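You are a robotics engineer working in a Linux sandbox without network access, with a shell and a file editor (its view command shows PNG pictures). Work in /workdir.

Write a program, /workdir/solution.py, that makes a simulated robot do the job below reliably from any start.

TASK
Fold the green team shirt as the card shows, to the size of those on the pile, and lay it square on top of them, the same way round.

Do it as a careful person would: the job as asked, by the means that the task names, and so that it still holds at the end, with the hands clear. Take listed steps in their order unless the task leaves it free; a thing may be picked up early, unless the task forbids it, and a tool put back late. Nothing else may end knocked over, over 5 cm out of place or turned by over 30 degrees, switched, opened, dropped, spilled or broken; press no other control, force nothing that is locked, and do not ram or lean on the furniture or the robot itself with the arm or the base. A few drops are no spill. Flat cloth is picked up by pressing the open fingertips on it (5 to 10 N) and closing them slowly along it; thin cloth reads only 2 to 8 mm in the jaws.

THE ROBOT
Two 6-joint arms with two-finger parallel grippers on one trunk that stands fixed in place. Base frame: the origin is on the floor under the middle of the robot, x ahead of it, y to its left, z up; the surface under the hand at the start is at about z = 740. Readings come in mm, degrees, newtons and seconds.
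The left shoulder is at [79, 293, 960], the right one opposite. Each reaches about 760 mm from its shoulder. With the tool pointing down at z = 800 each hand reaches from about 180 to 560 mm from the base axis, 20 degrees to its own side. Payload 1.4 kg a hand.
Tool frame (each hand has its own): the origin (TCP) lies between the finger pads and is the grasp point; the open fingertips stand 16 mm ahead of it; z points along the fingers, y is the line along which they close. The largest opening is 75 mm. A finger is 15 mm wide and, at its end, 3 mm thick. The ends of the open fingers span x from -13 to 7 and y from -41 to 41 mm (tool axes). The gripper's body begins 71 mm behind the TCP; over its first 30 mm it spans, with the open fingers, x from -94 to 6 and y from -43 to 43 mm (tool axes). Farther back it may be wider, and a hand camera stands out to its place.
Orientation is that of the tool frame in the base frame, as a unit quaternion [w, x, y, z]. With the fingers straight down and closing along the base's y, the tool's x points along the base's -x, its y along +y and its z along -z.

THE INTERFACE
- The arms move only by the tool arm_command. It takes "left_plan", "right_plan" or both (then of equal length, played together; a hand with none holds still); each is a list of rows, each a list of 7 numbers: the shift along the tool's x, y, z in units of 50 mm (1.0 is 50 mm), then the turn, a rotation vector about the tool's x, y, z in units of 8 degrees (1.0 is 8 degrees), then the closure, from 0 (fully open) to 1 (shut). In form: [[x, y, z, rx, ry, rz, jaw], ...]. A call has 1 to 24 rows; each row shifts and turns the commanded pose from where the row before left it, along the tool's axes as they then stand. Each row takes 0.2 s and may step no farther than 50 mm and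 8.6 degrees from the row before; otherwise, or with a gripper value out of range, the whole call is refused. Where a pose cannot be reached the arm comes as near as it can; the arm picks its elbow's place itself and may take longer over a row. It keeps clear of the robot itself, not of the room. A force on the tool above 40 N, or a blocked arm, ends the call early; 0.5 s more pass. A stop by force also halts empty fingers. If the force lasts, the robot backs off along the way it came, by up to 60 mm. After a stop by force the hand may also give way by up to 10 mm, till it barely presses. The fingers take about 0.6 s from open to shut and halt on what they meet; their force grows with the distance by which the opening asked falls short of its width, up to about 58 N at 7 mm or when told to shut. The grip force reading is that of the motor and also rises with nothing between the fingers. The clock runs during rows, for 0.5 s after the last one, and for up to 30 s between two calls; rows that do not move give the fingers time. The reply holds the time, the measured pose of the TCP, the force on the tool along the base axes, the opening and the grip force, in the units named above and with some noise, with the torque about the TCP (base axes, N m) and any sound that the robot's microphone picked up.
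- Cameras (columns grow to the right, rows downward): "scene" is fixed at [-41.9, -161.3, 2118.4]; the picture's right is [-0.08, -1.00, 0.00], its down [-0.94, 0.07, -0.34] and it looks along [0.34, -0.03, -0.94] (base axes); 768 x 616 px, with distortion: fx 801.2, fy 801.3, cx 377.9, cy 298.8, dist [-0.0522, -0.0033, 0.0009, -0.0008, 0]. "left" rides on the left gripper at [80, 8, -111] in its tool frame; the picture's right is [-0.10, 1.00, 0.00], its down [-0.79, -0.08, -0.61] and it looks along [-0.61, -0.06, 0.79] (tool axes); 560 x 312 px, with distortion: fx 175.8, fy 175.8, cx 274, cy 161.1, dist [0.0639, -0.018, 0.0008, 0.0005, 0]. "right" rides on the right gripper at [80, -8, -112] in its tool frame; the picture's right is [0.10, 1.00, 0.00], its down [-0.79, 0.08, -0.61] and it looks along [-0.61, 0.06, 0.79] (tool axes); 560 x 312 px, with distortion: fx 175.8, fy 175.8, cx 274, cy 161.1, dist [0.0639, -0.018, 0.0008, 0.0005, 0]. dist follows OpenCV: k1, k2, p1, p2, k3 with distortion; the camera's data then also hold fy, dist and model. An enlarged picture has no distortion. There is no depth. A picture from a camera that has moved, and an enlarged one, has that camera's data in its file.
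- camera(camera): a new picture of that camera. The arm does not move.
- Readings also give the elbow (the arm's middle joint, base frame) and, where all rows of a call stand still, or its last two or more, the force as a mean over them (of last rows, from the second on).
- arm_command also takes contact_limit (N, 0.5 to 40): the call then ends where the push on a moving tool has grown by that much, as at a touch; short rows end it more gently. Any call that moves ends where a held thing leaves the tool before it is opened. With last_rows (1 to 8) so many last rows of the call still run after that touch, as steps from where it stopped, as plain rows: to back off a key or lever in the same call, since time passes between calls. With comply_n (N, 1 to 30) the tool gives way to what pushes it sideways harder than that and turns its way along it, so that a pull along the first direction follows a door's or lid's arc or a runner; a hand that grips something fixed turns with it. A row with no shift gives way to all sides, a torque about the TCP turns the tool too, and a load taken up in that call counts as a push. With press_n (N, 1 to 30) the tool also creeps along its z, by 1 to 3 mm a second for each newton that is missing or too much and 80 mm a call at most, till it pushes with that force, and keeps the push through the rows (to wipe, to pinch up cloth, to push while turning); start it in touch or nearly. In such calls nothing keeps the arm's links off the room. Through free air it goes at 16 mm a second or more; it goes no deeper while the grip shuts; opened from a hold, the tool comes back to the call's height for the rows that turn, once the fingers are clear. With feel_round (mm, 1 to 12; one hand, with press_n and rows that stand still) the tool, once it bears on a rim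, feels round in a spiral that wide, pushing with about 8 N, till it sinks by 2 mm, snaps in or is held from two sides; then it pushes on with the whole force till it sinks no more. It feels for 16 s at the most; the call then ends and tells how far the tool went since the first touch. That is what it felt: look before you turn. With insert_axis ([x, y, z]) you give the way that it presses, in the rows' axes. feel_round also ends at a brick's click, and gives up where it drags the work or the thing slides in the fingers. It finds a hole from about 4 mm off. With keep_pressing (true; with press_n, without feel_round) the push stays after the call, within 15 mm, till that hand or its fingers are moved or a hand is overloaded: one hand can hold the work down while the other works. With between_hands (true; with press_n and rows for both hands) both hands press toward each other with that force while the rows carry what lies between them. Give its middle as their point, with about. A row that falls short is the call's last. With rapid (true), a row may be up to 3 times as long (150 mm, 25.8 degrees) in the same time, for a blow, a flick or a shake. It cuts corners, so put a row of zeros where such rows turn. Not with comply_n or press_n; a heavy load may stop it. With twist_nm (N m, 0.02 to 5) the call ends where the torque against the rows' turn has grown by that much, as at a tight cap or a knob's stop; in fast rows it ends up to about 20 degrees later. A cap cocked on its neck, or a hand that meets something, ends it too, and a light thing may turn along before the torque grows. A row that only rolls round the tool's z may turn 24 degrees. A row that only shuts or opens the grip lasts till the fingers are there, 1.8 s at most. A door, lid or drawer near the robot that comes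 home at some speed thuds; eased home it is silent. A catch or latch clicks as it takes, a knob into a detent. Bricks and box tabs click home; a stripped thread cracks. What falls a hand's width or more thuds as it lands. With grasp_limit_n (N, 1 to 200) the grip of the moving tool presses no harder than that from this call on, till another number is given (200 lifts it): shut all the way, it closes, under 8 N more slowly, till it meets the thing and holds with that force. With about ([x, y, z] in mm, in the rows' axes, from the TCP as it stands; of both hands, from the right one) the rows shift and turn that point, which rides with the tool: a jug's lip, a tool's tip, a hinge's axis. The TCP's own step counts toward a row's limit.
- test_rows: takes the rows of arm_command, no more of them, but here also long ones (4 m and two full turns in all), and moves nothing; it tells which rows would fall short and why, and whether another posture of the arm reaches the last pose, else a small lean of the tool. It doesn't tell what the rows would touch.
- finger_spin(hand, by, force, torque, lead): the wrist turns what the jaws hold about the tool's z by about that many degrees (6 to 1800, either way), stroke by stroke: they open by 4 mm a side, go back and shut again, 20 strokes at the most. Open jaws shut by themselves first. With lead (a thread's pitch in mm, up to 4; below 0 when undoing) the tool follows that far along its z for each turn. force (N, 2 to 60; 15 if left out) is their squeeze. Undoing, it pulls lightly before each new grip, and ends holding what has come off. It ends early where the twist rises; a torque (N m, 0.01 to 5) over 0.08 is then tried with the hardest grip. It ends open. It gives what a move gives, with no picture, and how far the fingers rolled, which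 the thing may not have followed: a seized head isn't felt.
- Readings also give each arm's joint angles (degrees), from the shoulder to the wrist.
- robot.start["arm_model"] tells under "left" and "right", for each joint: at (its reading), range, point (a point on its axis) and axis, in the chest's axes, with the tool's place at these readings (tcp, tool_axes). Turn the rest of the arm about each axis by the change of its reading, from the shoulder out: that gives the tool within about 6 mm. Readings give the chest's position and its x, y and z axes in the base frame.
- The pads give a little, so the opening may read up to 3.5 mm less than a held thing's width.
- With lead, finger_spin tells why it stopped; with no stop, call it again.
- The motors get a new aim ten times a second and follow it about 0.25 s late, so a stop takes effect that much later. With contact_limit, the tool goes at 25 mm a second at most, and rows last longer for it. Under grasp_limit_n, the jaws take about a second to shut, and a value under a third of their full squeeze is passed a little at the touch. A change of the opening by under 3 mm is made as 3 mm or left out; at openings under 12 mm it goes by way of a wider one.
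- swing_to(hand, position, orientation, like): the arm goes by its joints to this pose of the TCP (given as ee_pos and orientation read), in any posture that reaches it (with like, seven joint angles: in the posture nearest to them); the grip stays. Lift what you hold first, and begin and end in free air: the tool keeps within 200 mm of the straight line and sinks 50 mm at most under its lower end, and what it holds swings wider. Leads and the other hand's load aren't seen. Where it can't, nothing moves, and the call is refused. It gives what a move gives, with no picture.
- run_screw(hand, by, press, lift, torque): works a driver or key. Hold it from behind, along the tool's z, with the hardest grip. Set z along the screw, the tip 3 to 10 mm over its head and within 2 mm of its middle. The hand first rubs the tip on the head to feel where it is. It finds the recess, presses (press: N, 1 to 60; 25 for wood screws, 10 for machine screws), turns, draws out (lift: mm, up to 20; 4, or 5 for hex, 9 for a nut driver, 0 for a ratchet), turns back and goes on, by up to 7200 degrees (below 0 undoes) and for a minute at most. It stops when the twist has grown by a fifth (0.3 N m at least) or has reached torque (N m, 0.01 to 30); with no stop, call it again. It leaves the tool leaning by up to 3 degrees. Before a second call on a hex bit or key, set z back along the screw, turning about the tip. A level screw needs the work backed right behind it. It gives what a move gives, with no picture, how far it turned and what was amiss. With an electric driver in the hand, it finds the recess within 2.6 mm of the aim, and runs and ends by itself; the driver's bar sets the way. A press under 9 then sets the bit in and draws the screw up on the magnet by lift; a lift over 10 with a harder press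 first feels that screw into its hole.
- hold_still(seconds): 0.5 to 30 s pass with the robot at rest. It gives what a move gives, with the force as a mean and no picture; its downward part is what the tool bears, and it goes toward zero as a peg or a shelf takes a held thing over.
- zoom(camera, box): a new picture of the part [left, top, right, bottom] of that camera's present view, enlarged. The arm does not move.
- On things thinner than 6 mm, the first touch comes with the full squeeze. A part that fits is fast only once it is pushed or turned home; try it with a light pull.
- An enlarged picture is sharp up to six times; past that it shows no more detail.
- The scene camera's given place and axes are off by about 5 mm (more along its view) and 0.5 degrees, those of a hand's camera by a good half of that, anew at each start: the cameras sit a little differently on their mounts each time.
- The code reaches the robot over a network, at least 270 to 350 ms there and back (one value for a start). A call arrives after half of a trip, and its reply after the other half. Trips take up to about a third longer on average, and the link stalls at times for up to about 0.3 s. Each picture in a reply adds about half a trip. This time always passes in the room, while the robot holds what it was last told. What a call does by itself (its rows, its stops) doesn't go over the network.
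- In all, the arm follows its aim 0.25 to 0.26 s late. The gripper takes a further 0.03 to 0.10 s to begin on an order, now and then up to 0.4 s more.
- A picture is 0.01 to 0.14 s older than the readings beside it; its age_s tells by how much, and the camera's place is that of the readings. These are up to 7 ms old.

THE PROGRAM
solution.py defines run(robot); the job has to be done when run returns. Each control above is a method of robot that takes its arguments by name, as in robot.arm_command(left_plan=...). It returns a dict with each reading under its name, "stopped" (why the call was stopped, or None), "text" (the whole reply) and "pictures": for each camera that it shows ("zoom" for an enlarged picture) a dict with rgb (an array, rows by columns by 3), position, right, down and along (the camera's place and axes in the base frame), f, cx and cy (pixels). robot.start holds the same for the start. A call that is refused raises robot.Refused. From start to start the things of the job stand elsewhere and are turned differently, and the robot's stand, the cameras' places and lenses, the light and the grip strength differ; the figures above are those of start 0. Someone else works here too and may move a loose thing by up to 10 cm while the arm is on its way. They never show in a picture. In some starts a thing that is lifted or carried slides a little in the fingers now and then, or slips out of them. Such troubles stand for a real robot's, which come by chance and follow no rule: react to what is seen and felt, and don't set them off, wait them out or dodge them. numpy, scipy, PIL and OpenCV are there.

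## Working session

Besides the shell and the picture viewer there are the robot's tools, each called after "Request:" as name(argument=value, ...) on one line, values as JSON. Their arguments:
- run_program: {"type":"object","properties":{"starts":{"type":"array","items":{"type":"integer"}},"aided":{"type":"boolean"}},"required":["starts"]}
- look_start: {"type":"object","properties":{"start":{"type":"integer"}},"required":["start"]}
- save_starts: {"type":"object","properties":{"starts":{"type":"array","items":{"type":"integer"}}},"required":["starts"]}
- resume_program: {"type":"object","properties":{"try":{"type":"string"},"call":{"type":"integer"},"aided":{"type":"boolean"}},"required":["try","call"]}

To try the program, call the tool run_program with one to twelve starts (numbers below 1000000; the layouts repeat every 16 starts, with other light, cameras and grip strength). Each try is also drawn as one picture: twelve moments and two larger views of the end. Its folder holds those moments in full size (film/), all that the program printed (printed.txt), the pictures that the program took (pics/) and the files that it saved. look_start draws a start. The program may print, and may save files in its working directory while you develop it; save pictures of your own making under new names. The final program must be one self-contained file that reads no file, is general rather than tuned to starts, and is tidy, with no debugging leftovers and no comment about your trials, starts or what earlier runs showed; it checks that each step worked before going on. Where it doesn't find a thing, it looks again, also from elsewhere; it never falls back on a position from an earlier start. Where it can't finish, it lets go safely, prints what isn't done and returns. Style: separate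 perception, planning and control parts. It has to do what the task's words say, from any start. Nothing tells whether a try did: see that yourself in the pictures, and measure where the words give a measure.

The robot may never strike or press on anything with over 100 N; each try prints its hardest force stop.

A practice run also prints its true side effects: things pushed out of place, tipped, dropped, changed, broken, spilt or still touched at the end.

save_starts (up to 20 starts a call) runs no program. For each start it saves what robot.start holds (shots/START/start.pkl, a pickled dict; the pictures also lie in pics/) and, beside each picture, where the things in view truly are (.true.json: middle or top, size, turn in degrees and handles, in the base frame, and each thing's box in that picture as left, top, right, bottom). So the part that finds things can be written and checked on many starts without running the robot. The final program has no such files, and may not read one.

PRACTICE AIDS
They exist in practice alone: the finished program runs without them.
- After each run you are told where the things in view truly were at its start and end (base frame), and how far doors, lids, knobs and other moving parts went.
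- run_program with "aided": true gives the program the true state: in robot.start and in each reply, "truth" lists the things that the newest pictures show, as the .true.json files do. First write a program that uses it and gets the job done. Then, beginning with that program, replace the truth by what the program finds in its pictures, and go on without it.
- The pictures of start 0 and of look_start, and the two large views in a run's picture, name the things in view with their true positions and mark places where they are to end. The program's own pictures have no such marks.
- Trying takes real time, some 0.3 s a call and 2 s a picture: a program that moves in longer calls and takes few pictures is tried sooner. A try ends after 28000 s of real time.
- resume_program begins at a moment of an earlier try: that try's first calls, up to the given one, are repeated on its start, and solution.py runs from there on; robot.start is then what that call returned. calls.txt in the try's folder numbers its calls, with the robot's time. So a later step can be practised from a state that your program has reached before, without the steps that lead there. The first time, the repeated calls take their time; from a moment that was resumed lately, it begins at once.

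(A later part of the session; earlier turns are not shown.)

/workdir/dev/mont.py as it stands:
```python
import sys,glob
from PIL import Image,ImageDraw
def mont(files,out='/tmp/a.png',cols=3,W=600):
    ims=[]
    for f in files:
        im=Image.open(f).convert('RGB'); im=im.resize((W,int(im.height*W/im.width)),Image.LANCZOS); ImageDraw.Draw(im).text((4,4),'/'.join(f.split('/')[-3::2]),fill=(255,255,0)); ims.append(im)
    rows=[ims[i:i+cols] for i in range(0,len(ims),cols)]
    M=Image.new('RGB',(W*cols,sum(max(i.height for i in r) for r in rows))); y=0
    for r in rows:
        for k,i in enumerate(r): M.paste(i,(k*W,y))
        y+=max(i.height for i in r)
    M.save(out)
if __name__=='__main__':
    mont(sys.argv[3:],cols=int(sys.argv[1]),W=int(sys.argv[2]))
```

Request:
run_program(starts=[15,31,47,2,18,34,13,29,45], aided=true)

```text
start 15: the program ran to its end; ended at 108 s after 49 calls; force stops 0; side effects: none; picture: runs/006_start15/film.png
truly, at the start (base frame, mm): green team shirt middle [461.0, 25.0, 742.0], its own corners (two of the hem, then the upper outer ends) [[203.0, -160.0, 742.0], [199.0, 205.0, 743.0], [585.0, 301.0, 743.0], [591.0, -248.0, 743.0]], the middle of its top edge [685.0, 27.0, 742.0], 100% lying open; folded team shirt middle [361.0, -452.0, 792.0], turned -79.0 degrees; folded team shirt middle [367.0, -453.0, 771.0], turned -78.0 degrees; folded team shirt middle [372.0, -446.0, 750.0], turned -81.0 degrees
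truly, at the end (base frame, mm): green team shirt middle [379.0, -411.0, 809.0], its own corners (two of the hem, then the upper outer ends) [[430.0, -310.0, 777.0], [300.0, -330.0, 757.0], [397.0, -441.0, 837.0], [564.0, -355.0, 745.0]], the middle of its top edge [488.0, -432.0, 795.0], 31% lying open
left [[5,-178,2],[22,73,14],[403,-65,17],[391,-266,2],[484,9,2]] top 27
right [[15,-93,10],[23,72,13],[403,-31,19],[387,33,27],[482,16,2]] top 37
hem op 0.0 3.6
lifted [[69,-85,217],[-6,-60,32],[344,-53,19],[321,10,27],[419,5,2]] top 228
short/stop at call 23
laid [[323,-92,71],[141,-172,15],[344,-53,19],[321,11,26],[418,5,2]] top 82
short/stop at call 25
hem done [[308,-94,37],[141,-172,15],[343,-53,18],[321,10,27],[418,5,2]] top 54 [[348.0, 49.0, 751.0], [322.0, -144.0, 752.0], [622.0, -86.0, 743.0], [595.0, 129.0, 751.0]]
fold op 2.1
up [[262,-61,25],[150,5,176],[240,22,79],[269,-30,82],[346,39,5]] top 320
short/stop at call 40
short/stop at call 46
end {'name': 'green team shirt', 'centre': [379.0, -411.0, 809.0], 'corners': [[181.0, -436.0, 781.0], [534.0, -505.0, 794.0], [563.0, -344.0, 747.0], [292.0, -323.0, 762.0]], 'top_z': 848.0, 'own_corners': [[430.0, -310.0, 777.0], [300.0, -330.0, 757.0], [397.0, -441.0, 837.0], [564.0, -355.0, 745.0]], 'lies_open': 0.31, 'neck': [488.0, -432.0, 795.0]}

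start 31: the program ran to its end; ended at 107 s after 50 calls; force stops 0; side effects: none; picture: runs/006_start31/film.png
truly, at the start (base frame, mm): green team shirt middle [461.0, 25.0, 742.0], its own corners (two of the hem, then the upper outer ends) [[203.0, -160.0, 742.0], [199.0, 205.0, 743.0], [585.0, 301.0, 743.0], [591.0, -248.0, 743.0]], the middle of its top edge [685.0, 27.0, 742.0], 100% lying open; folded team shirt middle [361.0, -452.0, 792.0], turned -79.0 degrees; folded team shirt middle [367.0, -453.0, 771.0], turned -78.0 degrees; folded team shirt middle [372.0, -446.0, 750.0], turned -81.0 degrees
truly, at the end (base frame, mm): green team shirt middle [429.0, -429.0, 815.0], its own corners (two of the hem, then the upper outer ends) [[477.0, -402.0, 775.0], [471.0, -407.0, 803.0], [507.0, -434.0, 749.0], [489.0, -367.0, 771.0]], the middle of its top edge [527.0, -417.0, 749.0], 23% lying open
left [[4,-178,2],[21,73,19],[402,-64,20],[391,-266,1],[484,8,2]] top 28
right [[15,-96,12],[21,72,18],[402,-29,17],[389,26,23],[482,7,2]] top 31
hem op 4.9 3.1
lifted [[70,-86,207],[73,76,207],[342,-32,18],[326,22,23],[422,9,2]] top 228
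short/stop at call 23
laid [[340,-85,50],[372,70,47],[342,-34,16],[326,23,14],[422,8,2]] top 72
short/stop at call 25
hem done [[318,-87,29],[370,67,22],[342,-34,15],[327,23,13],[422,8,2]] top 53 [[403.0, 112.0, 768.0], [400.0, -89.0, 750.0], [613.0, -82.0, 743.0], [613.0, 130.0, 744.0]]
fold op 2.1
short/stop at call 33
up [[360,-77,15],[383,75,24],[332,-18,34],[332,35,49],[390,10,2]] top 194
short/stop at call 37
end {'name': 'green team shirt', 'centre': [429.0, -429.0, 815.0], 'corners': [[263.0, -440.0, 831.0], [350.0, -522.0, 818.0], [539.0, -468.0, 796.0], [484.0, -318.0, 803.0]], 'top_z': 859.0, 'own_corners': [[477.0, -402.0, 775.0], [471.0, -407.0, 803.0], [507.0, -434.0, 749.0], [489.0, -367.0, 771.0]], 'lies_open': 0.23, 'neck': [527.0, -417.0, 749.0]}

start 47: the program ran to its end; ended at 109 s after 49 calls; force stops 0; side effects: none; picture: runs/006_start47/film.png
truly, at the start (base frame, mm): green team shirt middle [461.0, 25.0, 742.0], its own corners (two of the hem, then the upper outer ends) [[203.0, -160.0, 742.0], [199.0, 205.0, 743.0], [585.0, 301.0, 743.0], [591.0, -248.0, 743.0]], the middle of its top edge [685.0, 27.0, 742.0], 100% lying open; folded team shirt middle [361.0, -452.0, 792.0], turned -79.0 degrees; folded team shirt middle [367.0, -453.0, 771.0], turned -78.0 degrees; folded team shirt middle [372.0, -446.0, 750.0], turned -81.0 degrees
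truly, at the end (base frame, mm): green team shirt middle [383.0, -421.0, 823.0], its own corners (two of the hem, then the upper outer ends) [[461.0, -410.0, 808.0], [473.0, -429.0, 804.0], [402.0, -371.0, 832.0], [421.0, -436.0, 839.0]], the middle of its top edge [501.0, -379.0, 780.0], 20% lying open
left [[3,-178,2],[22,72,21],[404,-64,17],[390,-269,1],[485,5,2]] top 30
right [[21,-93,13],[24,69,20],[408,-31,19],[400,38,25],[486,2,2]] top 29
hem op 4.6 6.2
lifted [[72,-88,221],[72,70,219],[327,-32,19],[319,39,24],[406,5,2]] top 239
laid [[352,-85,47],[354,68,49],[328,-32,15],[318,40,14],[406,4,2]] top 72
short/stop at call 25
hem done [[342,-89,30],[384,56,36],[322,-32,16],[316,39,15],[401,-1,2]] top 55 [[383.0, -70.0, 748.0], [585.0, -85.0, 745.0], [597.0, 127.0, 749.0], [396.0, 123.0, 750.0]]
fold op 7.0
up [[337,-31,154],[343,19,162],[287,-19,217],[279,43,236],[221,20,152]] top 358
end {'name': 'green team shirt', 'centre': [383.0, -421.0, 823.0], 'corners': [[279.0, -371.0, 833.0], [351.0, -533.0, 841.0], [514.0, -438.0, 772.0], [473.0, -340.0, 795.0]], 'top_z': 863.0, 'own_corners': [[461.0, -410.0, 808.0], [473.0, -429.0, 804.0], [402.0, -371.0, 832.0], [421.0, -436.0, 839.0]], 'lies_open': 0.2, 'neck': [501.0, -379.0, 780.0]}

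start 2: the program ran to its end; ended at 114 s after 49 calls; force stops 0; side effects: none; picture: runs/006_start2/film.png
truly, at the start (base frame, mm): green team shirt middle [453.0, -38.0, 742.0], its own corners (two of the hem, then the upper outer ends) [[177.0, -195.0, 742.0], [212.0, 169.0, 743.0], [606.0, 223.0, 743.0], [553.0, -323.0, 743.0]], the middle of its top edge [676.0, -59.0, 742.0], 100% lying open; folded team shirt middle [411.0, -517.0, 792.0], turned -69.0 degrees; folded team shirt middle [417.0, -522.0, 771.0], turned -68.0 degrees; folded team shirt middle [420.0, -512.0, 750.0], turned -70.0 degrees
truly, at the end (base frame, mm): green team shirt middle [418.0, -497.0, 816.0], its own corners (two of the hem, then the upper outer ends) [[503.0, -428.0, 799.0], [498.0, -545.0, 812.0], [476.0, -482.0, 834.0], [425.0, -369.0, 741.0]], the middle of its top edge [529.0, -453.0, 798.0], 26% lying open
left [[3,-176,2],[14,86,7],[393,-59,20],[389,-268,2],[484,6,2]] top 26
right [[18,-65,10],[16,84,7],[397,-30,18],[401,59,23],[483,-2,2]] top 32
hem op 1.4 1.9
lifted [[57,-64,199],[51,47,194],[353,-37,18],[347,53,22],[437,0,2]] top 227
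short/stop at call 23
laid [[311,-47,139],[327,35,118],[353,-37,18],[347,53,22],[437,0,2]] top 155
short/stop at call 25
hem done [[419,-37,34],[380,34,10],[352,-38,15],[348,55,15],[436,-1,2]] top 65 [[391.0, -138.0, 763.0], [615.0, -158.0, 748.0], [625.0, 41.0, 744.0], [377.0, 41.0, 758.0]]
fold op 6.2
up [[304,-14,72],[287,69,143],[254,-4,150],[270,-100,25],[317,44,79]] top 352
end {'name': 'green team shirt', 'centre': [418.0, -497.0, 816.0], 'corners': [[288.0, -541.0, 817.0], [338.0, -626.0, 825.0], [567.0, -498.0, 793.0], [470.0, -364.0, 755.0]], 'top_z': 851.0, 'own_corners': [[503.0, -428.0, 799.0], [498.0, -545.0, 812.0], [476.0, -482.0, 834.0], [425.0, -369.0, 741.0]], 'lies_open': 0.26, 'neck': [529.0, -453.0, 798.0]}

start 18: the program ran to its end; ended at 112 s after 49 calls; force stops 0; side effects: none; picture: runs/006_start18/film.png
truly, at the start (base frame, mm): green team shirt middle [453.0, -38.0, 742.0], its own corners (two of the hem, then the upper outer ends) [[177.0, -195.0, 742.0], [212.0, 169.0, 743.0], [606.0, 223.0, 743.0], [553.0, -323.0, 743.0]], the middle of its top edge [676.0, -59.0, 742.0], 100% lying open; folded team shirt middle [411.0, -517.0, 792.0], turned -69.0 degrees; folded team shirt middle [417.0, -522.0, 771.0], turned -68.0 degrees; folded team shirt middle [420.0, -512.0, 750.0], turned -70.0 degrees
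truly, at the end (base frame, mm): green team shirt middle [419.0, -507.0, 822.0], its own corners (two of the hem, then the upper outer ends) [[461.0, -473.0, 804.0], [462.0, -544.0, 815.0], [458.0, -456.0, 846.0], [525.0, -469.0, 793.0]], the middle of its top edge [525.0, -444.0, 796.0], 23% lying open
left [[3,-176,2],[19,90,17],[392,-67,18],[387,-270,2],[484,3,2]] top 27
right [[19,-67,11],[18,87,17],[394,-26,22],[402,63,21],[484,-4,2]] top 30
hem op 2.4 2.0
lifted [[67,-55,198],[68,82,202],[347,-23,22],[354,65,21],[438,1,2]] top 221
short/stop at call 23
laid [[337,-48,109],[317,73,111],[347,-23,22],[354,64,21],[438,1,2]] top 124
short/stop at call 25
hem done [[358,-47,81],[321,71,114],[347,-24,22],[354,64,21],[438,1,2]] top 127 [[372.0, -120.0, 757.0], [611.0, -154.0, 750.0], [634.0, 41.0, 747.0], [385.0, 60.0, 755.0]]
fold op 4.0
up [[310,-26,90],[308,78,145],[284,-1,157],[294,74,143],[317,39,77]] top 351
end {'name': 'green team shirt', 'centre': [419.0, -507.0, 822.0], 'corners': [[281.0, -531.0, 819.0], [331.0, -617.0, 811.0], [568.0, -524.0, 810.0], [518.0, -397.0, 791.0]], 'top_z': 855.0, 'own_corners': [[461.0, -473.0, 804.0], [462.0, -544.0, 815.0], [458.0, -456.0, 846.0], [525.0, -469.0, 793.0]], 'lies_open': 0.23, 'neck': [525.0, -444.0, 796.0]}

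start 34: the program ran to its end; ended at 116 s after 49 calls; force stops 0; side effects: none; picture: runs/006_start34/film.png
truly, at the start (base frame, mm): green team shirt middle [453.0, -38.0, 742.0], its own corners (two of the hem, then the upper outer ends) [[177.0, -195.0, 742.0], [212.0, 169.0, 743.0], [606.0, 223.0, 743.0], [553.0, -323.0, 743.0]], the middle of its top edge [676.0, -59.0, 742.0], 100% lying open; folded team shirt middle [411.0, -517.0, 792.0], turned -69.0 degrees; folded team shirt middle [417.0, -522.0, 771.0], turned -68.0 degrees; folded team shirt middle [420.0, -512.0, 750.0], turned -70.0 degrees
truly, at the end (base frame, mm): green team shirt middle [416.0, -506.0, 820.0], its own corners (two of the hem, then the upper outer ends) [[489.0, -468.0, 822.0], [511.0, -529.0, 815.0], [434.0, -449.0, 827.0], [484.0, -535.0, 818.0]], the middle of its top edge [522.0, -456.0, 815.0], 24% lying open
left [[3,-175,2],[17,89,7],[392,-57,20],[388,-270,2],[484,4,2]] top 22
right [[19,-67,12],[17,87,7],[394,-28,17],[404,58,15],[483,-4,2]] top 29
hem op 2.5 3.2
lifted [[62,-60,218],[59,66,209],[326,-31,17],[333,55,15],[416,-2,2]] top 236
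short/stop at call 23
laid [[339,-61,65],[326,66,54],[326,-31,15],[334,55,11],[416,-3,2]] top 88
short/stop at call 25
hem done [[355,-54,53],[330,66,50],[326,-31,14],[334,56,9],[416,-3,2]] top 71 [[382.0, -127.0, 765.0], [590.0, -158.0, 749.0], [607.0, 46.0, 751.0], [387.0, 62.0, 751.0]]
fold op 6.5
up [[330,-5,114],[323,64,177],[292,0,207],[291,82,220],[249,34,128]] top 361
end {'name': 'green team shirt', 'centre': [416.0, -506.0, 820.0], 'corners': [[288.0, -475.0, 833.0], [377.0, -628.0, 839.0], [557.0, -514.0, 793.0], [483.0, -374.0, 796.0]], 'top_z': 849.0, 'own_corners': [[489.0, -468.0, 822.0], [511.0, -529.0, 815.0], [434.0, -449.0, 827.0], [484.0, -535.0, 818.0]], 'lies_open': 0.24, 'neck': [522.0, -456.0, 815.0]}

start 13: the program ran to its end; ended at 111 s after 50 calls; force stops 0; side effects: none; picture: runs/006_start13/film.png
truly, at the start (base frame, mm): green team shirt middle [489.0, 52.0, 742.0], its own corners (two of the hem, then the upper outer ends) [[249.0, -156.0, 742.0], [212.0, 207.0, 743.0], [587.0, 338.0, 743.0], [643.0, -208.0, 743.0]], the middle of its top edge [712.0, 75.0, 742.0], 100% lying open; folded team shirt middle [319.0, -358.0, 792.0], turned -103.0 degrees; folded team shirt middle [320.0, -373.0, 771.0], turned -102.0 degrees; folded team shirt middle [327.0, -366.0, 750.0], turned -105.0 degrees; folding card middle [630.0, -499.0, 873.0], turned -89.0 degrees
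truly, at the end (base frame, mm): green team shirt middle [361.0, -361.0, 822.0], its own corners (two of the hem, then the upper outer ends) [[469.0, -356.0, 765.0], [391.0, -421.0, 803.0], [436.0, -320.0, 819.0], [401.0, -420.0, 833.0]], the middle of its top edge [445.0, -400.0, 805.0], 22% lying open; folded team shirt middle [319.0, -358.0, 792.0], turned -103.0 degrees; folded team shirt middle [320.0, -373.0, 771.0], turned -102.0 degrees; folded team shirt middle [327.0, -366.0, 750.0], turned -105.0 degrees
left [[2,-179,2],[15,89,12],[394,-55,20],[390,-270,2],[483,5,2]] top 28
right [[15,-86,8],[15,88,12],[393,-54,18],[399,47,16],[482,-1,2]] top 37
hem op 2.4 4.8
lifted [[24,-73,227],[25,76,222],[289,-60,18],[293,42,17],[378,-6,2]] top 241
short/stop at call 23
laid [[305,-75,151],[293,82,125],[290,-60,17],[294,42,17],[378,-6,2]] top 166
short/stop at call 25
hem done [[332,-43,23],[323,22,25],[291,-63,11],[295,44,11],[378,-6,2]] top 57 [[372.0, 134.0, 756.0], [404.0, -63.0, 764.0], [610.0, -38.0, 743.0], [587.0, 160.0, 749.0]]
fold op 5.0
up [[278,-14,76],[269,62,141],[245,5,191],[247,54,222],[288,42,131]] top 367
end {'name': 'green team shirt', 'centre': [361.0, -361.0, 822.0], 'corners': [[243.0, -422.0, 821.0], [442.0, -440.0, 806.0], [476.0, -296.0, 784.0], [245.0, -301.0, 833.0]], 'top_z': 854.0, 'own_corners': [[469.0, -356.0, 765.0], [391.0, -421.0, 803.0], [436.0, -320.0, 819.0], [401.0, -420.0, 833.0]], 'lies_open': 0.22, 'neck': [445.0, -400.0, 805.0]}

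start 29: the program ran to its end; ended at 112 s after 50 calls; force stops 0; side effects: none; picture: runs/006_start29/film.png
truly, at the start (base frame, mm): green team shirt middle [489.0, 52.0, 742.0], its own corners (two of the hem, then the upper outer ends) [[249.0, -156.0, 742.0], [212.0, 207.0, 743.0], [587.0, 338.0, 743.0], [643.0, -208.0, 743.0]], the middle of its top edge [712.0, 75.0, 742.0], 100% lying open; folded team shirt middle [320.0, -358.0, 792.0], turned -103.0 degrees; folded team shirt middle [320.0, -373.0, 771.0], turned -102.0 degrees; folded team shirt middle [327.0, -366.0, 750.0], turned -105.0 degrees
truly, at the end (base frame, mm): green team shirt middle [339.0, -358.0, 822.0], its own corners (two of the hem, then the upper outer ends) [[453.0, -349.0, 800.0], [372.0, -416.0, 804.0], [419.0, -316.0, 818.0], [392.0, -402.0, 803.0]], the middle of its top edge [442.0, -385.0, 798.0], 24% lying open; folded team shirt middle [320.0, -358.0, 792.0], turned -103.0 degrees; folded team shirt middle [320.0, -373.0, 771.0], turned -102.0 degrees; folded team shirt middle [327.0, -366.0, 750.0], turned -105.0 degrees
left [[2,-180,2],[13,87,8],[393,-55,18],[389,-271,2],[482,4,2]] top 26
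right [[11,-62,7],[14,84,8],[394,-46,17],[388,51,21],[482,-2,2]] top 26
hem op 1.9 1.9
lifted [[15,-39,213],[26,62,208],[307,-48,17],[304,49,21],[398,-7,2]] top 230
short/stop at call 23
laid [[302,-29,143],[298,63,115],[307,-48,17],[304,49,21],[398,-7,2]] top 146
short/stop at call 25
hem done [[391,-29,5],[374,47,14],[307,-49,13],[308,51,10],[398,-7,2]] top 59 [[378.0, 141.0, 752.0], [412.0, -56.0, 765.0], [624.0, -43.0, 749.0], [609.0, 162.0, 748.0]]
fold op 5.2
up [[274,-9,78],[258,68,142],[250,-3,172],[258,53,193],[306,38,109]] top 356
short/stop at call 46
end {'name': 'green team shirt', 'centre': [339.0, -358.0, 822.0], 'corners': [[215.0, -425.0, 823.0], [449.0, -425.0, 797.0], [472.0, -318.0, 800.0], [276.0, -258.0, 816.0]], 'top_z': 856.0, 'own_corners': [[453.0, -349.0, 800.0], [372.0, -416.0, 804.0], [419.0, -316.0, 818.0], [392.0, -402.0, 803.0]], 'lies_open': 0.24, 'neck': [442.0, -385.0, 798.0]}

start 45: the program ran to its end; ended at 114 s after 50 calls; force stops 0; side effects: none; picture: runs/006_start45/film.png
truly, at the start (base frame, mm): green team shirt middle [489.0, 52.0, 742.0], its own corners (two of the hem, then the upper outer ends) [[249.0, -156.0, 742.0], [212.0, 207.0, 743.0], [587.0, 338.0, 743.0], [643.0, -208.0, 743.0]], the middle of its top edge [712.0, 75.0, 742.0], 100% lying open; folded team shirt middle [320.0, -358.0, 792.0], turned -103.0 degrees; folded team shirt middle [320.0, -373.0, 771.0], turned -102.0 degrees; folded team shirt middle [327.0, -366.0, 750.0], turned -105.0 degrees
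truly, at the end (base frame, mm): green team shirt middle [346.0, -351.0, 823.0], its own corners (two of the hem, then the upper outer ends) [[472.0, -306.0, 797.0], [430.0, -433.0, 808.0], [364.0, -316.0, 816.0], [369.0, -391.0, 818.0]], the middle of its top edge [431.0, -390.0, 813.0], 24% lying open; folded team shirt middle [320.0, -358.0, 792.0], turned -103.0 degrees; folded team shirt middle [320.0, -373.0, 771.0], turned -102.0 degrees; folded team shirt middle [327.0, -366.0, 750.0], turned -105.0 degrees
left [[3,-178,2],[15,87,7],[381,-43,18],[390,-268,2],[483,7,2]] top 27
right [[10,-74,7],[15,85,7],[377,-27,17],[384,52,29],[482,0,2]] top 37
hem op 4.3 4.1
lifted [[36,-64,223],[38,70,222],[268,-33,16],[273,45,29],[374,-6,2]] top 242
short/stop at call 23
laid [[329,-61,100],[319,72,70],[269,-33,16],[277,46,15],[374,-6,2]] top 118
short/stop at call 25
hem done [[384,-54,21],[319,80,40],[268,-34,15],[277,47,15],[374,-6,2]] top 58 [[370.0, 133.0, 760.0], [400.0, -65.0, 755.0], [631.0, -12.0, 756.0], [587.0, 153.0, 745.0]]
fold op 6.2
up [[298,4,99],[268,95,158],[268,9,229],[245,70,242],[272,56,135]] top 367
end {'name': 'green team shirt', 'centre': [346.0, -351.0, 823.0], 'corners': [[233.0, -425.0, 817.0], [429.0, -444.0, 807.0], [464.0, -277.0, 813.0], [277.0, -278.0, 823.0]], 'top_z': 888.0, 'own_corners': [[472.0, -306.0, 797.0], [430.0, -433.0, 808.0], [364.0, -316.0, 816.0], [369.0, -391.0, 818.0]], 'lies_open': 0.24, 'neck': [431.0, -390.0, 813.0]}
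```

```bash
cd /workdir; grep -h STOP runs/006_start{15,31,47,18,45,29}/log.txt | cut -c1-330; ls runs/006_start47/pics | grep png | tr '\n' ' '; python3 dev/mont.py 4 470 $(ls runs/006_start47/pics/*scene.png | tail -11)
```

```text
   STOP None ["right hand out of reach, approached as far as the arm can: row 12 (row 12: the arm can't take that pose from this posture; short by 21.0 mm and 0.0 degrees)"]
   STOP None ["right hand out of reach, approached as far as the arm can: row 1 (row 1: the arm can't take that pose from this posture; short by 11.0 mm and 0.0 degrees)"]
   STOP None ['right hand out of reach, approached as far as the arm can: row 2 (row 2: joint 4 at its end (1 is at the shoulder); short by 6.0 mm and 0.0 degrees)']
   STOP None ['right hand out of reach, approached as far as the arm can: row 10 (row 10: joint 4 at its end (1 is at the shoulder); short by 10.0 mm and 4.0 degrees)']
   STOP None ["right hand out of reach, approached as far as the arm can: row 12 (row 12: the arm can't take that pose from this posture; short by 18.0 mm and 0.0 degrees)"]
   STOP None ["right hand out of reach, approached as far as the arm can: row 1 (row 1: the arm can't take that pose from this posture; short by 38.0 mm and 0.0 degrees)"]
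   STOP None ["right hand out of reach, approached as far as the arm can: row 12 (row 12: the arm can't take that pose from this posture; short by 13.0 mm and 1.0 degrees)"]
   STOP None ["right hand out of reach, approached as far as the arm can: row 4 (row 4: the arm can't take that pose from this posture; short by 21.0 mm and 8.0 degrees)"]
   STOP None ["right hand out of reach, approached as far as the arm can: row 1 (row 1: the arm can't take that pose from this posture; short by 18.0 mm and 6.0 degrees)"]
   STOP None ["right hand out of reach, approached as far as the arm can: row 5 (row 5: the arm can't take that pose from this posture; short by 8.0 mm and 0.0 degrees)"]
   STOP None ["left hand out of reach, approached as far as the arm can: row 9 (row 9: the arm can't take that pose from this posture; short by 19.0 mm and 0.0 degrees)"]
   STOP None ["left hand out of reach, approached as far as the arm can: row 1 (row 1: the arm can't take that pose from this posture; short by 34.0 mm and 0.0 degrees)"]
   STOP None ["right hand out of reach, approached as far as the arm can: row 13 (row 13: the arm can't take that pose from this posture; short by 10.0 mm and 0.0 degrees)"]
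   STOP None ["right hand out of reach, approached as far as the arm can: row 1 (row 1: the arm can't take that pose from this posture; short by 23.0 mm and 2.0 degrees)"]
   STOP None ["right hand out of reach, approached as far as the arm can: row 9 (row 9: the arm can't take that pose from this posture; short by 14.0 mm and 0.0 degrees)"]
   STOP None ["right hand out of reach, approached as far as the arm can: row 1 (row 1: the arm can't take that pose from this posture; short by 32.0 mm and 1.0 degrees)"]
   STOP stopped in row 6 (right hand): the arm was blocked (arm near the robot's body); the commanded pose is now the measured one []
000_left.png 000_right.png 000_scene.png 009_left.png 010_scene.png 019_right.png 020_scene.png 024_left.png 025_right.png 029_scene.png 030_right.png 032_scene.png 034_scene.png 035_left.png 036_right.png 040_right.png 044_scene.png 045_right.png 049_scene.png 050_right.png 052_scene.png 054_scene.png 055_right.png 059_right.png 061_scene.png 
```

View /tmp/a.png

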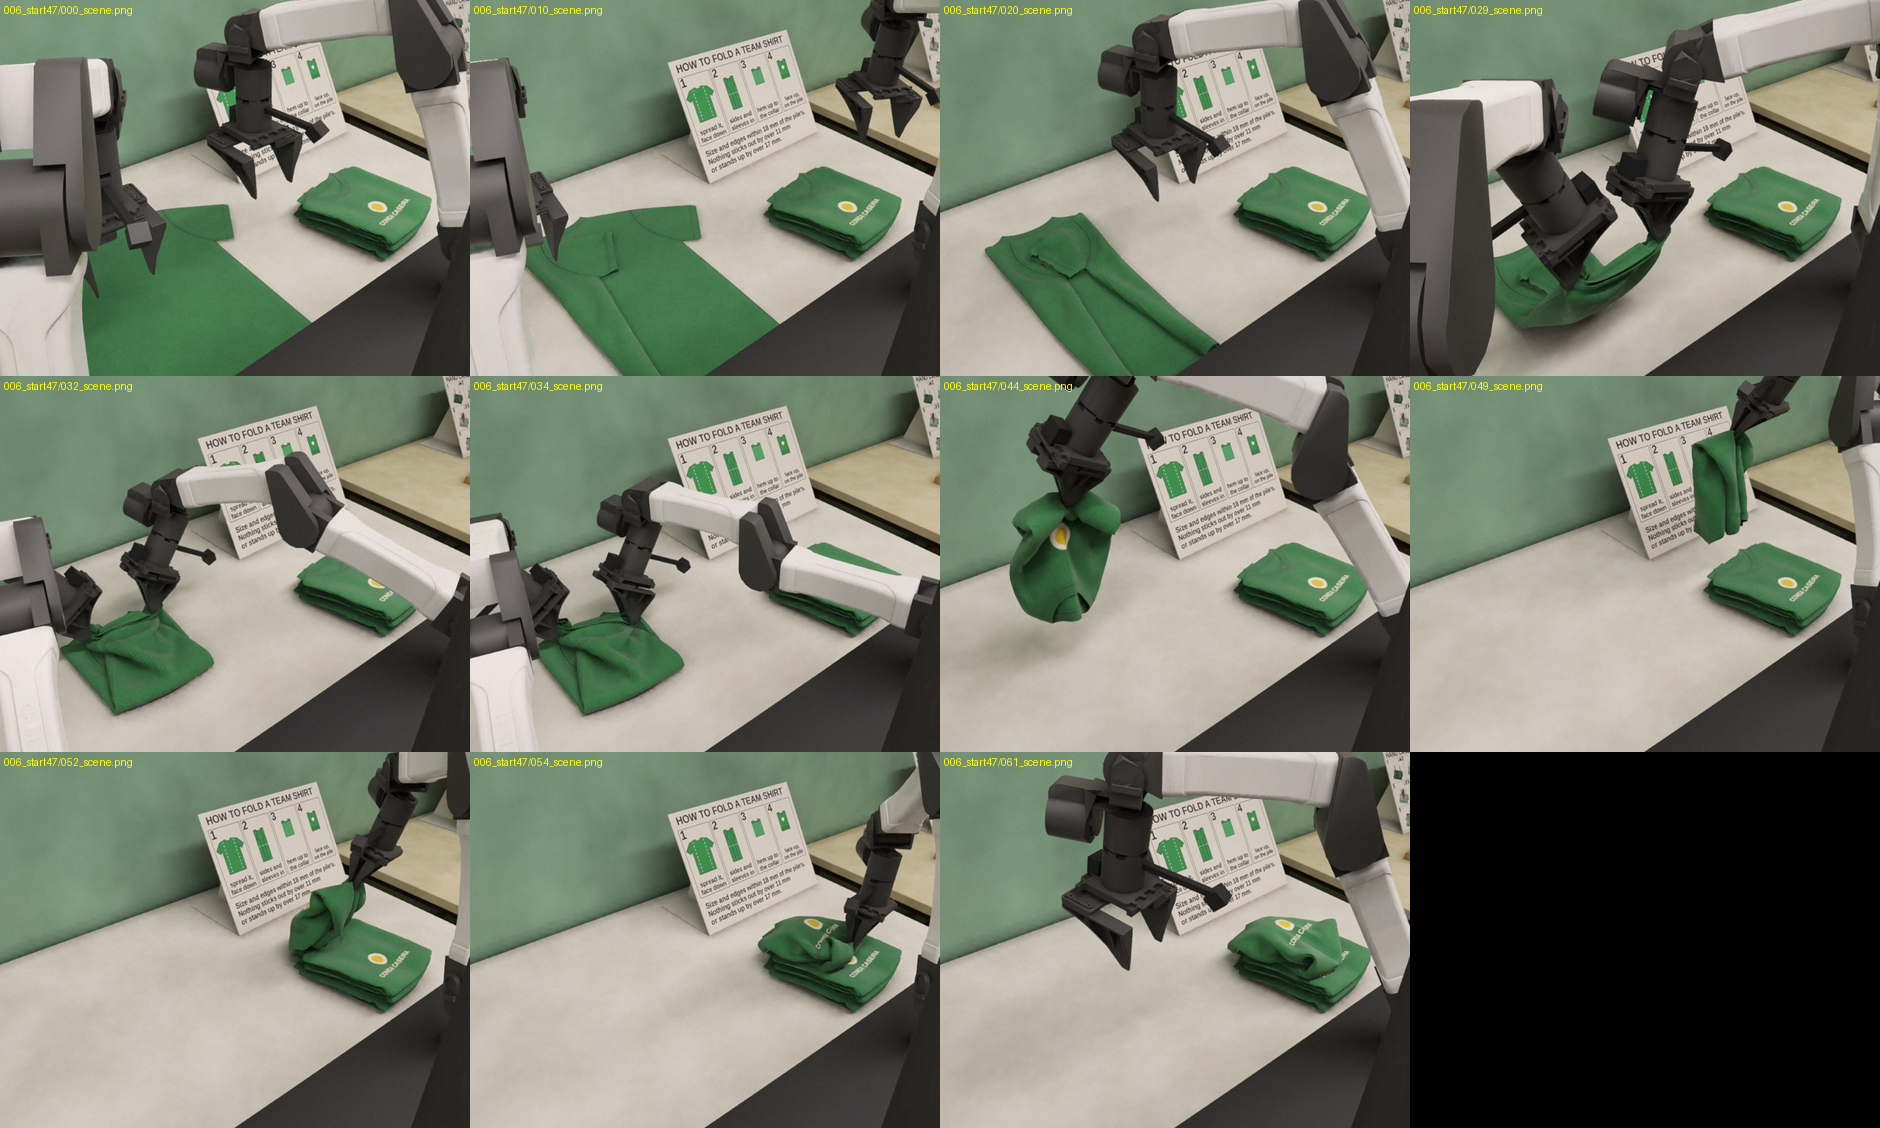

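```bash
cd /workdir; tail -4 runs/006_start47/log.txt | cut -c1-100; python3 dev/mont.py 4 470 $(for k in 31 34 45; do ls runs/006_start$k/pics/*scene.png | tail -8 | sed -n '1p;3p;4p;8p'; done) runs/006_start47/pics/0{24_left,30_right,40_right,59_right}.png
```

```text
  c47 pic ('right',) [[461.0, -410.0, 808.0], [473.0, -429.0, 804.0], [402.0, -371.0, 832.0], [421.0
  c48 t=108.3 rt=2888 right cmd=[ 330.    0. 1000.] err=[-3.2 -5.8 14.4] rot=[ 2.5 -2.   0.2] F=[-5.
  c49 pic ('scene',) [[461.0, -410.0, 808.0], [473.0, -429.0, 804.0], [402.0, -371.0, 832.0], [421.0
MARK end 49 {"left": [[300.0, 480.0, 980.0], [-0.51563, 2.92426, 0.04511], 0.0], "right": [[330.0, 0
```

View /tmp/a.png

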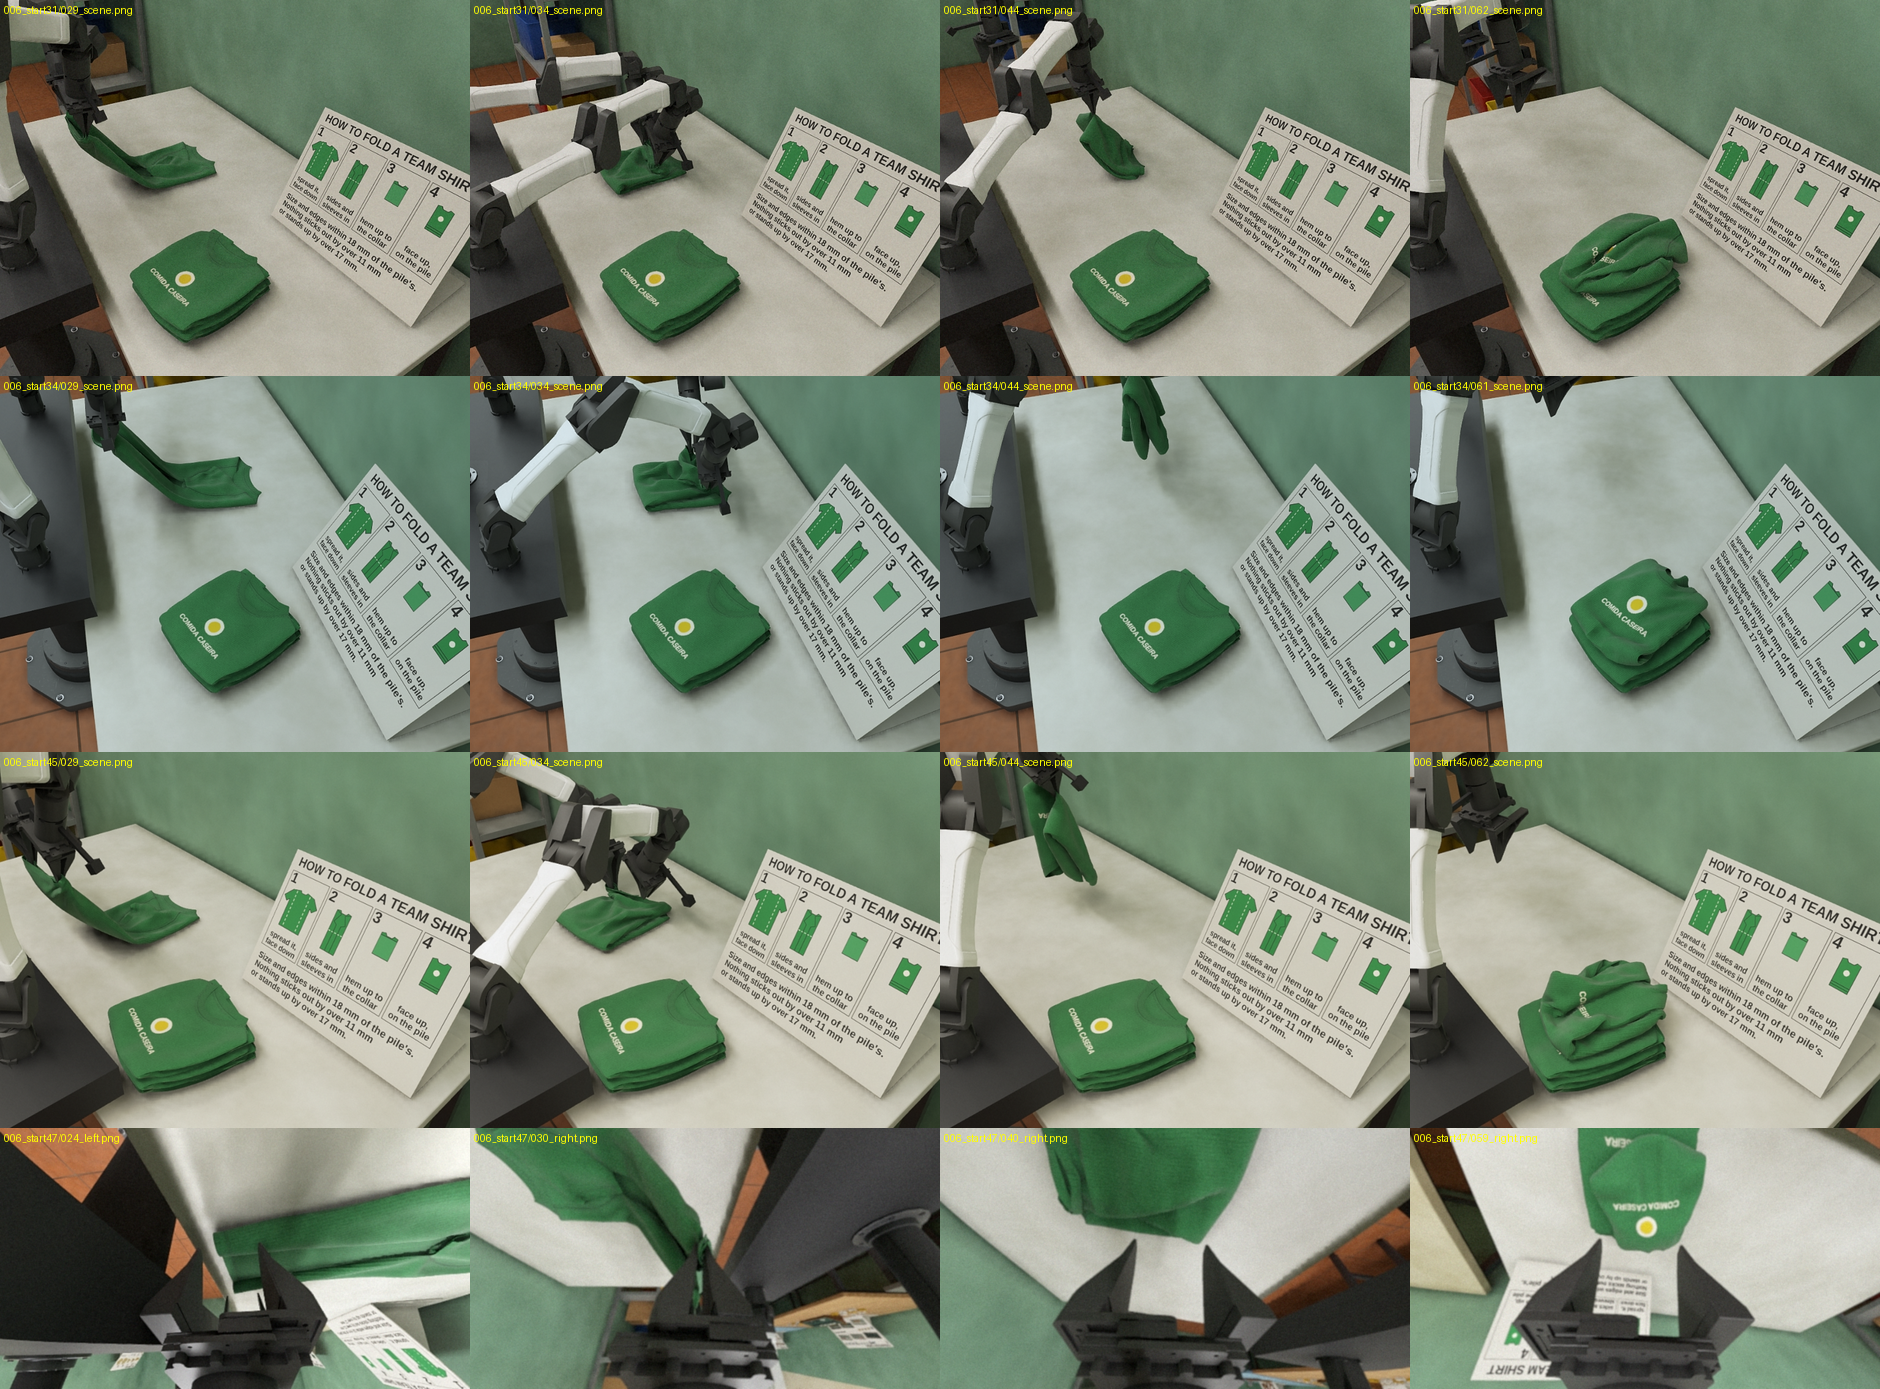

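```bash
cd /workdir; grep -v pic runs/006_start47/log.txt | grep -v '^hem\|^lay\|^roll' | cut -c1-175 | sed 's/  */ /g' | tail -36; grep -n . runs/006_start47/calls.txt | cut -c1-80 | sed -n '15,40p'; grep MARK runs/006_start47/log.txt
```

```text
 c3 t=8.7 rt=124 left cmd=[559. 257. 744.] err=[ 1.7 3.5 14.6] rot=[-0.2 -0.4 0.2] F=[11.8, -0.3, 2.8] op=3.2 g=54.2
 c4 t=13.4 rt=347 left cmd=[567. -4. 774.] err=[1. 2.3 1.5] rot=[-0.4 0. 0.7] F=[6.9, -5.6, -1.0] op=3.2 g=54.3
 c5 t=18.8 rt=431 left cmd=[403. 174. 947.] err=[ 2.4 -1.4 -2.3] rot=[ 0.4 -0.3 -0.2] F=[-4.5, 0.6, -1.5] op=74.8 g=0.1
 c8 t=22.2 rt=447 left cmd=[300. 480. 980.] err=[-2.8 -0.8 1.7] rot=[ 0.3 -0.1 0.1] F=[-3.0, -2.7, -2.0] op=74.8 g=0.1
right [-24. 10. 0.] 0.2 [ 36. 45. -20.] 3.7
 c9 t=27.2 rt=458 right cmd=[ 557. -228. 772.] err=[3. 0.4 5.3] rot=[ 0.1 -0.5 0. ] F=[-10.1, -1.5, 1.8] op=45.2 g=0.1
 c10 t=30.5 rt=583 right cmd=[ 566. -207. 745.] err=[ 4.9 -2.5 14.9] rot=[ 0.4 -1.1 0.3] F=[-4.6, -2.3, 3.8] op=2.6 g=53.9
 c11 t=35.2 rt=793 right cmd=[564. 54. 774.] err=[ 2.9 -1.2 1.9] rot=[ 0.4 -0.5 -0.6] F=[7.5, 6.8, -0.3] op=2.4 g=54.3
 c12 t=40.7 rt=924 right cmd=[ 405. -126. 947.] err=[-0.4 -0.1 -4.5] rot=[-0.5 0.4 0. ] F=[-3.1, -0.7, -2.3] op=74.8 g=0.0
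MARK sides 14 {"left": [[300.0, 480.0, 980.0], [-0.51563, 2.92426, 0.04511], 0.0], "right": [[405.46, -125.61, 946.59], [-0.01395, 3.00194, 0.00098], 0.0]}
r0 0
 c16 t=48.9 rt=959 left cmd=[226. 93. 792.] err=[-1.2 -0.3 1.5] rot=[-0.1 -0. -0.2] F=[0.4, 1.1, 1.4] op=59.6 g=0.1
 c16 t=48.9 rt=959 right cmd=[227. -44. 792.] err=[ 0.4 -1.4 1.5] rot=[0.3 0.3 0.1] F=[0.4, -0.3, 0.7] op=56.8 g=0.1
 c19 t=53.3 rt=1112 left cmd=[255. 93. 745.] err=[ 11. -18.8 18. ] rot=[-4.5 -2. -0.3] F=[-2.6, 0.9, 13.7] op=4.6 g=53.9
 c19 t=53.3 rt=1112 right cmd=[256. -43. 745.] err=[ 7.3 19.1 20.9] rot=[ 4.4 -1.3 0.7] F=[-3.7, -1.8, 14.0] op=6.2 g=32.7
 c20 t=56.7 rt=1268 left cmd=[271. 94. 972.] err=[-1.5 -1.6 -3.6] rot=[-0.2 0.5 -0.3] F=[-1.8, -0.1, -2.6] op=4.4 g=53.9
 c20 t=56.7 rt=1268 right cmd=[273. -43. 972.] err=[-2.6 2.5 -2.6] rot=[0.3 0.6 0.5] F=[3.0, 2.2, -0.8] op=6.0 g=31.0
 c23 t=61.3 rt=1481 left cmd=[553. 100. 792.] err=[ 1.1 -0.1 3.5] rot=[ 0.4 -0.2 -0. ] F=[-2.0, 0.3, 1.7] op=4.4 g=53.8
 c23 t=61.3 rt=1481 right cmd=[555. -44. 792.] err=[2.2 0.8 4.3] rot=[-0.2 -0.8 -0.3] F=[-4.4, -1.9, 0.9] op=6.0 g=31.0
 STOP None ["right hand out of reach, approached as far as the arm can: row 5 (row 5: the arm can't take that pose from this posture; short by 8.0 mm and 0.0 degrees)"]
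 c25 t=63.6 rt=1580 left cmd=[331. 152. 947.] err=[ 250.5 -52.1 -154.8] rot=[-26.7 -0.8 0. ] F=[-13.3, 2.2, 1.1] op=30.0 g=0.0
 c25 t=63.6 rt=1580 right cmd=[ 333. -100. 947.] err=[ 251.3 59.7 -142.2] rot=[28.1 -2.4 0.7] F=[-3.9, -1.1, 0.6] op=30.2 g=0.4
MARK hem 28 {"left": [[581.3, 99.5, 792.2], [1.84106, 1.8576, -0.60082], 0.0], "right": [[584.4, -40.5, 804.8], [-1.84755, 1.80115, 0.58947], 0.0]}
packet 181.13215062413317 234.87376129651156
 c29 t=69.6 rt=1795 left cmd=[300. 480. 980.] err=[-3.1 0.5 -2.4] rot=[-0.2 0.2 -0.4] F=[-3.2, -3.1, -3.4] op=74.8 g=0.1
 c30 t=72.4 rt=1873 right cmd=[400. 27. 802.] err=[ 8.5 9.1 23.9] rot=[ 3.6 -2.9 0.5] F=[1.3, -0.6, 3.0] op=66.0 g=0.1
 c32 t=76.4 rt=2001 right cmd=[432. 28. 745.] err=[ 5.4 8.8 24.1] rot=[ 2.8 -2.3 -0. ] F=[-3.5, -1.8, 2.4] op=7.0 g=44.5
 c33 t=80.2 rt=2202 right cmd=[ 472. 28. 1087.] err=[-8.8 -5.6 6.3] rot=[ 1. -0.5 0.1] F=[8.8, 7.3, 5.5] op=6.8 g=42.8
 c36 t=86.8 rt=2472 right cmd=[ 363. -450. 1091.] err=[ -4.5 -10.4 -6.9] rot=[ 1.7 -1.9 0.9] F=[-0.9, 1.5, -1.8] op=5.2 g=34.0
 c37 t=90.2 rt=2585 right cmd=[ 502. -422. 1086.] err=[-5.9 -9.4 -3.7] rot=[ 1.6 -1.1 0.2] F=[1.1, 0.2, 0.3] op=4.0 g=53.9
 c40 t=94.4 rt=2702 right cmd=[ 400. -441. 954.] err=[ 4.1 -0.5 -5.4] rot=[ 2.7 -2.4 0.3] F=[-2.2, 2.6, -0.7] op=4.0 g=54.3
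 c42 t=97.7 rt=2788 right cmd=[ 299. -461. 843.] err=[16.8 0.1 -3.6] rot=[ 1.9 -4.7 0.5] F=[2.2, -1.2, 2.1] op=4.0 g=54.3
 c45 t=101.7 rt=2873 right cmd=[ 284. -464. 923.] err=[ 4.2 0.5 -11.3] rot=[ 2.9 -2.4 0.1] F=[-1.9, 3.0, -3.2] op=30.0 g=0.0
 c46 t=105.0 rt=2881 right cmd=[ 358. -453. 1018.] err=[ 0.4 -5.4 -8.4] rot=[ 2.4 -1.8 -0.2] F=[-5.1, 1.7, -3.6] op=75.0 g=0.0
 c48 t=108.3 rt=2888 right cmd=[ 330. 0. 1000.] err=[-3.2 -5.8 14.4] rot=[ 2.5 -2. 0.2] F=[-5.1, -6.5, -4.2] op=75.0 g=0.1
MARK end 49 {"left": [[300.0, 480.0, 980.0], [-0.51563, 2.92426, 0.04511], 0.0], "right": [[330.0, 0.0, 1000.0], [-0.51563, 2.92426, 0.04511], 0.0]}
15:15 45.2 s arm_command
16:16 48.9 s arm_command
17:17 49.2 s camera
18:18 49.7 s camera
19:19 53.3 s arm_command
20:20 56.7 s arm_command
21:21 57.0 s camera
22:22 57.5 s camera
23:23 61.3 s arm_command
24:24 61.6 s camera
25:25 63.6 s arm_command
26:26 63.9 s camera
27:27 64.4 s camera
28:28 65.4 s camera
29:29 69.6 s arm_command
30:30 72.4 s arm_command
31:31 72.8 s camera
32:32 76.4 s arm_command
33:33 80.2 s arm_command
34:34 80.5 s camera
35:35 81.0 s camera
36:36 86.8 s arm_command
37:37 90.2 s arm_command
38:38 90.5 s camera
39:39 91.0 s camera
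40:40 94.4 s arm_command
MARK sides 14 {"left": [[300.0, 480.0, 980.0], [-0.51563, 2.92426, 0.04511], 0.0], "right": [[405.46, -125.61, 946.59], [-0.01395, 3.00194, 0.00098], 0.0]}
MARK hem 28 {"left": [[581.3, 99.5, 792.2], [1.84106, 1.8576, -0.60082], 0.0], "right": [[584.4, -40.5, 804.8], [-1.84755, 1.80115, 0.58947], 0.0]}
MARK end 49 {"left": [[300.0, 480.0, 980.0], [-0.51563, 2.92426, 0.04511], 0.0], "right": [[330.0, 0.0, 1000.0], [-0.51563, 2.92426, 0.04511], 0.0]}
```

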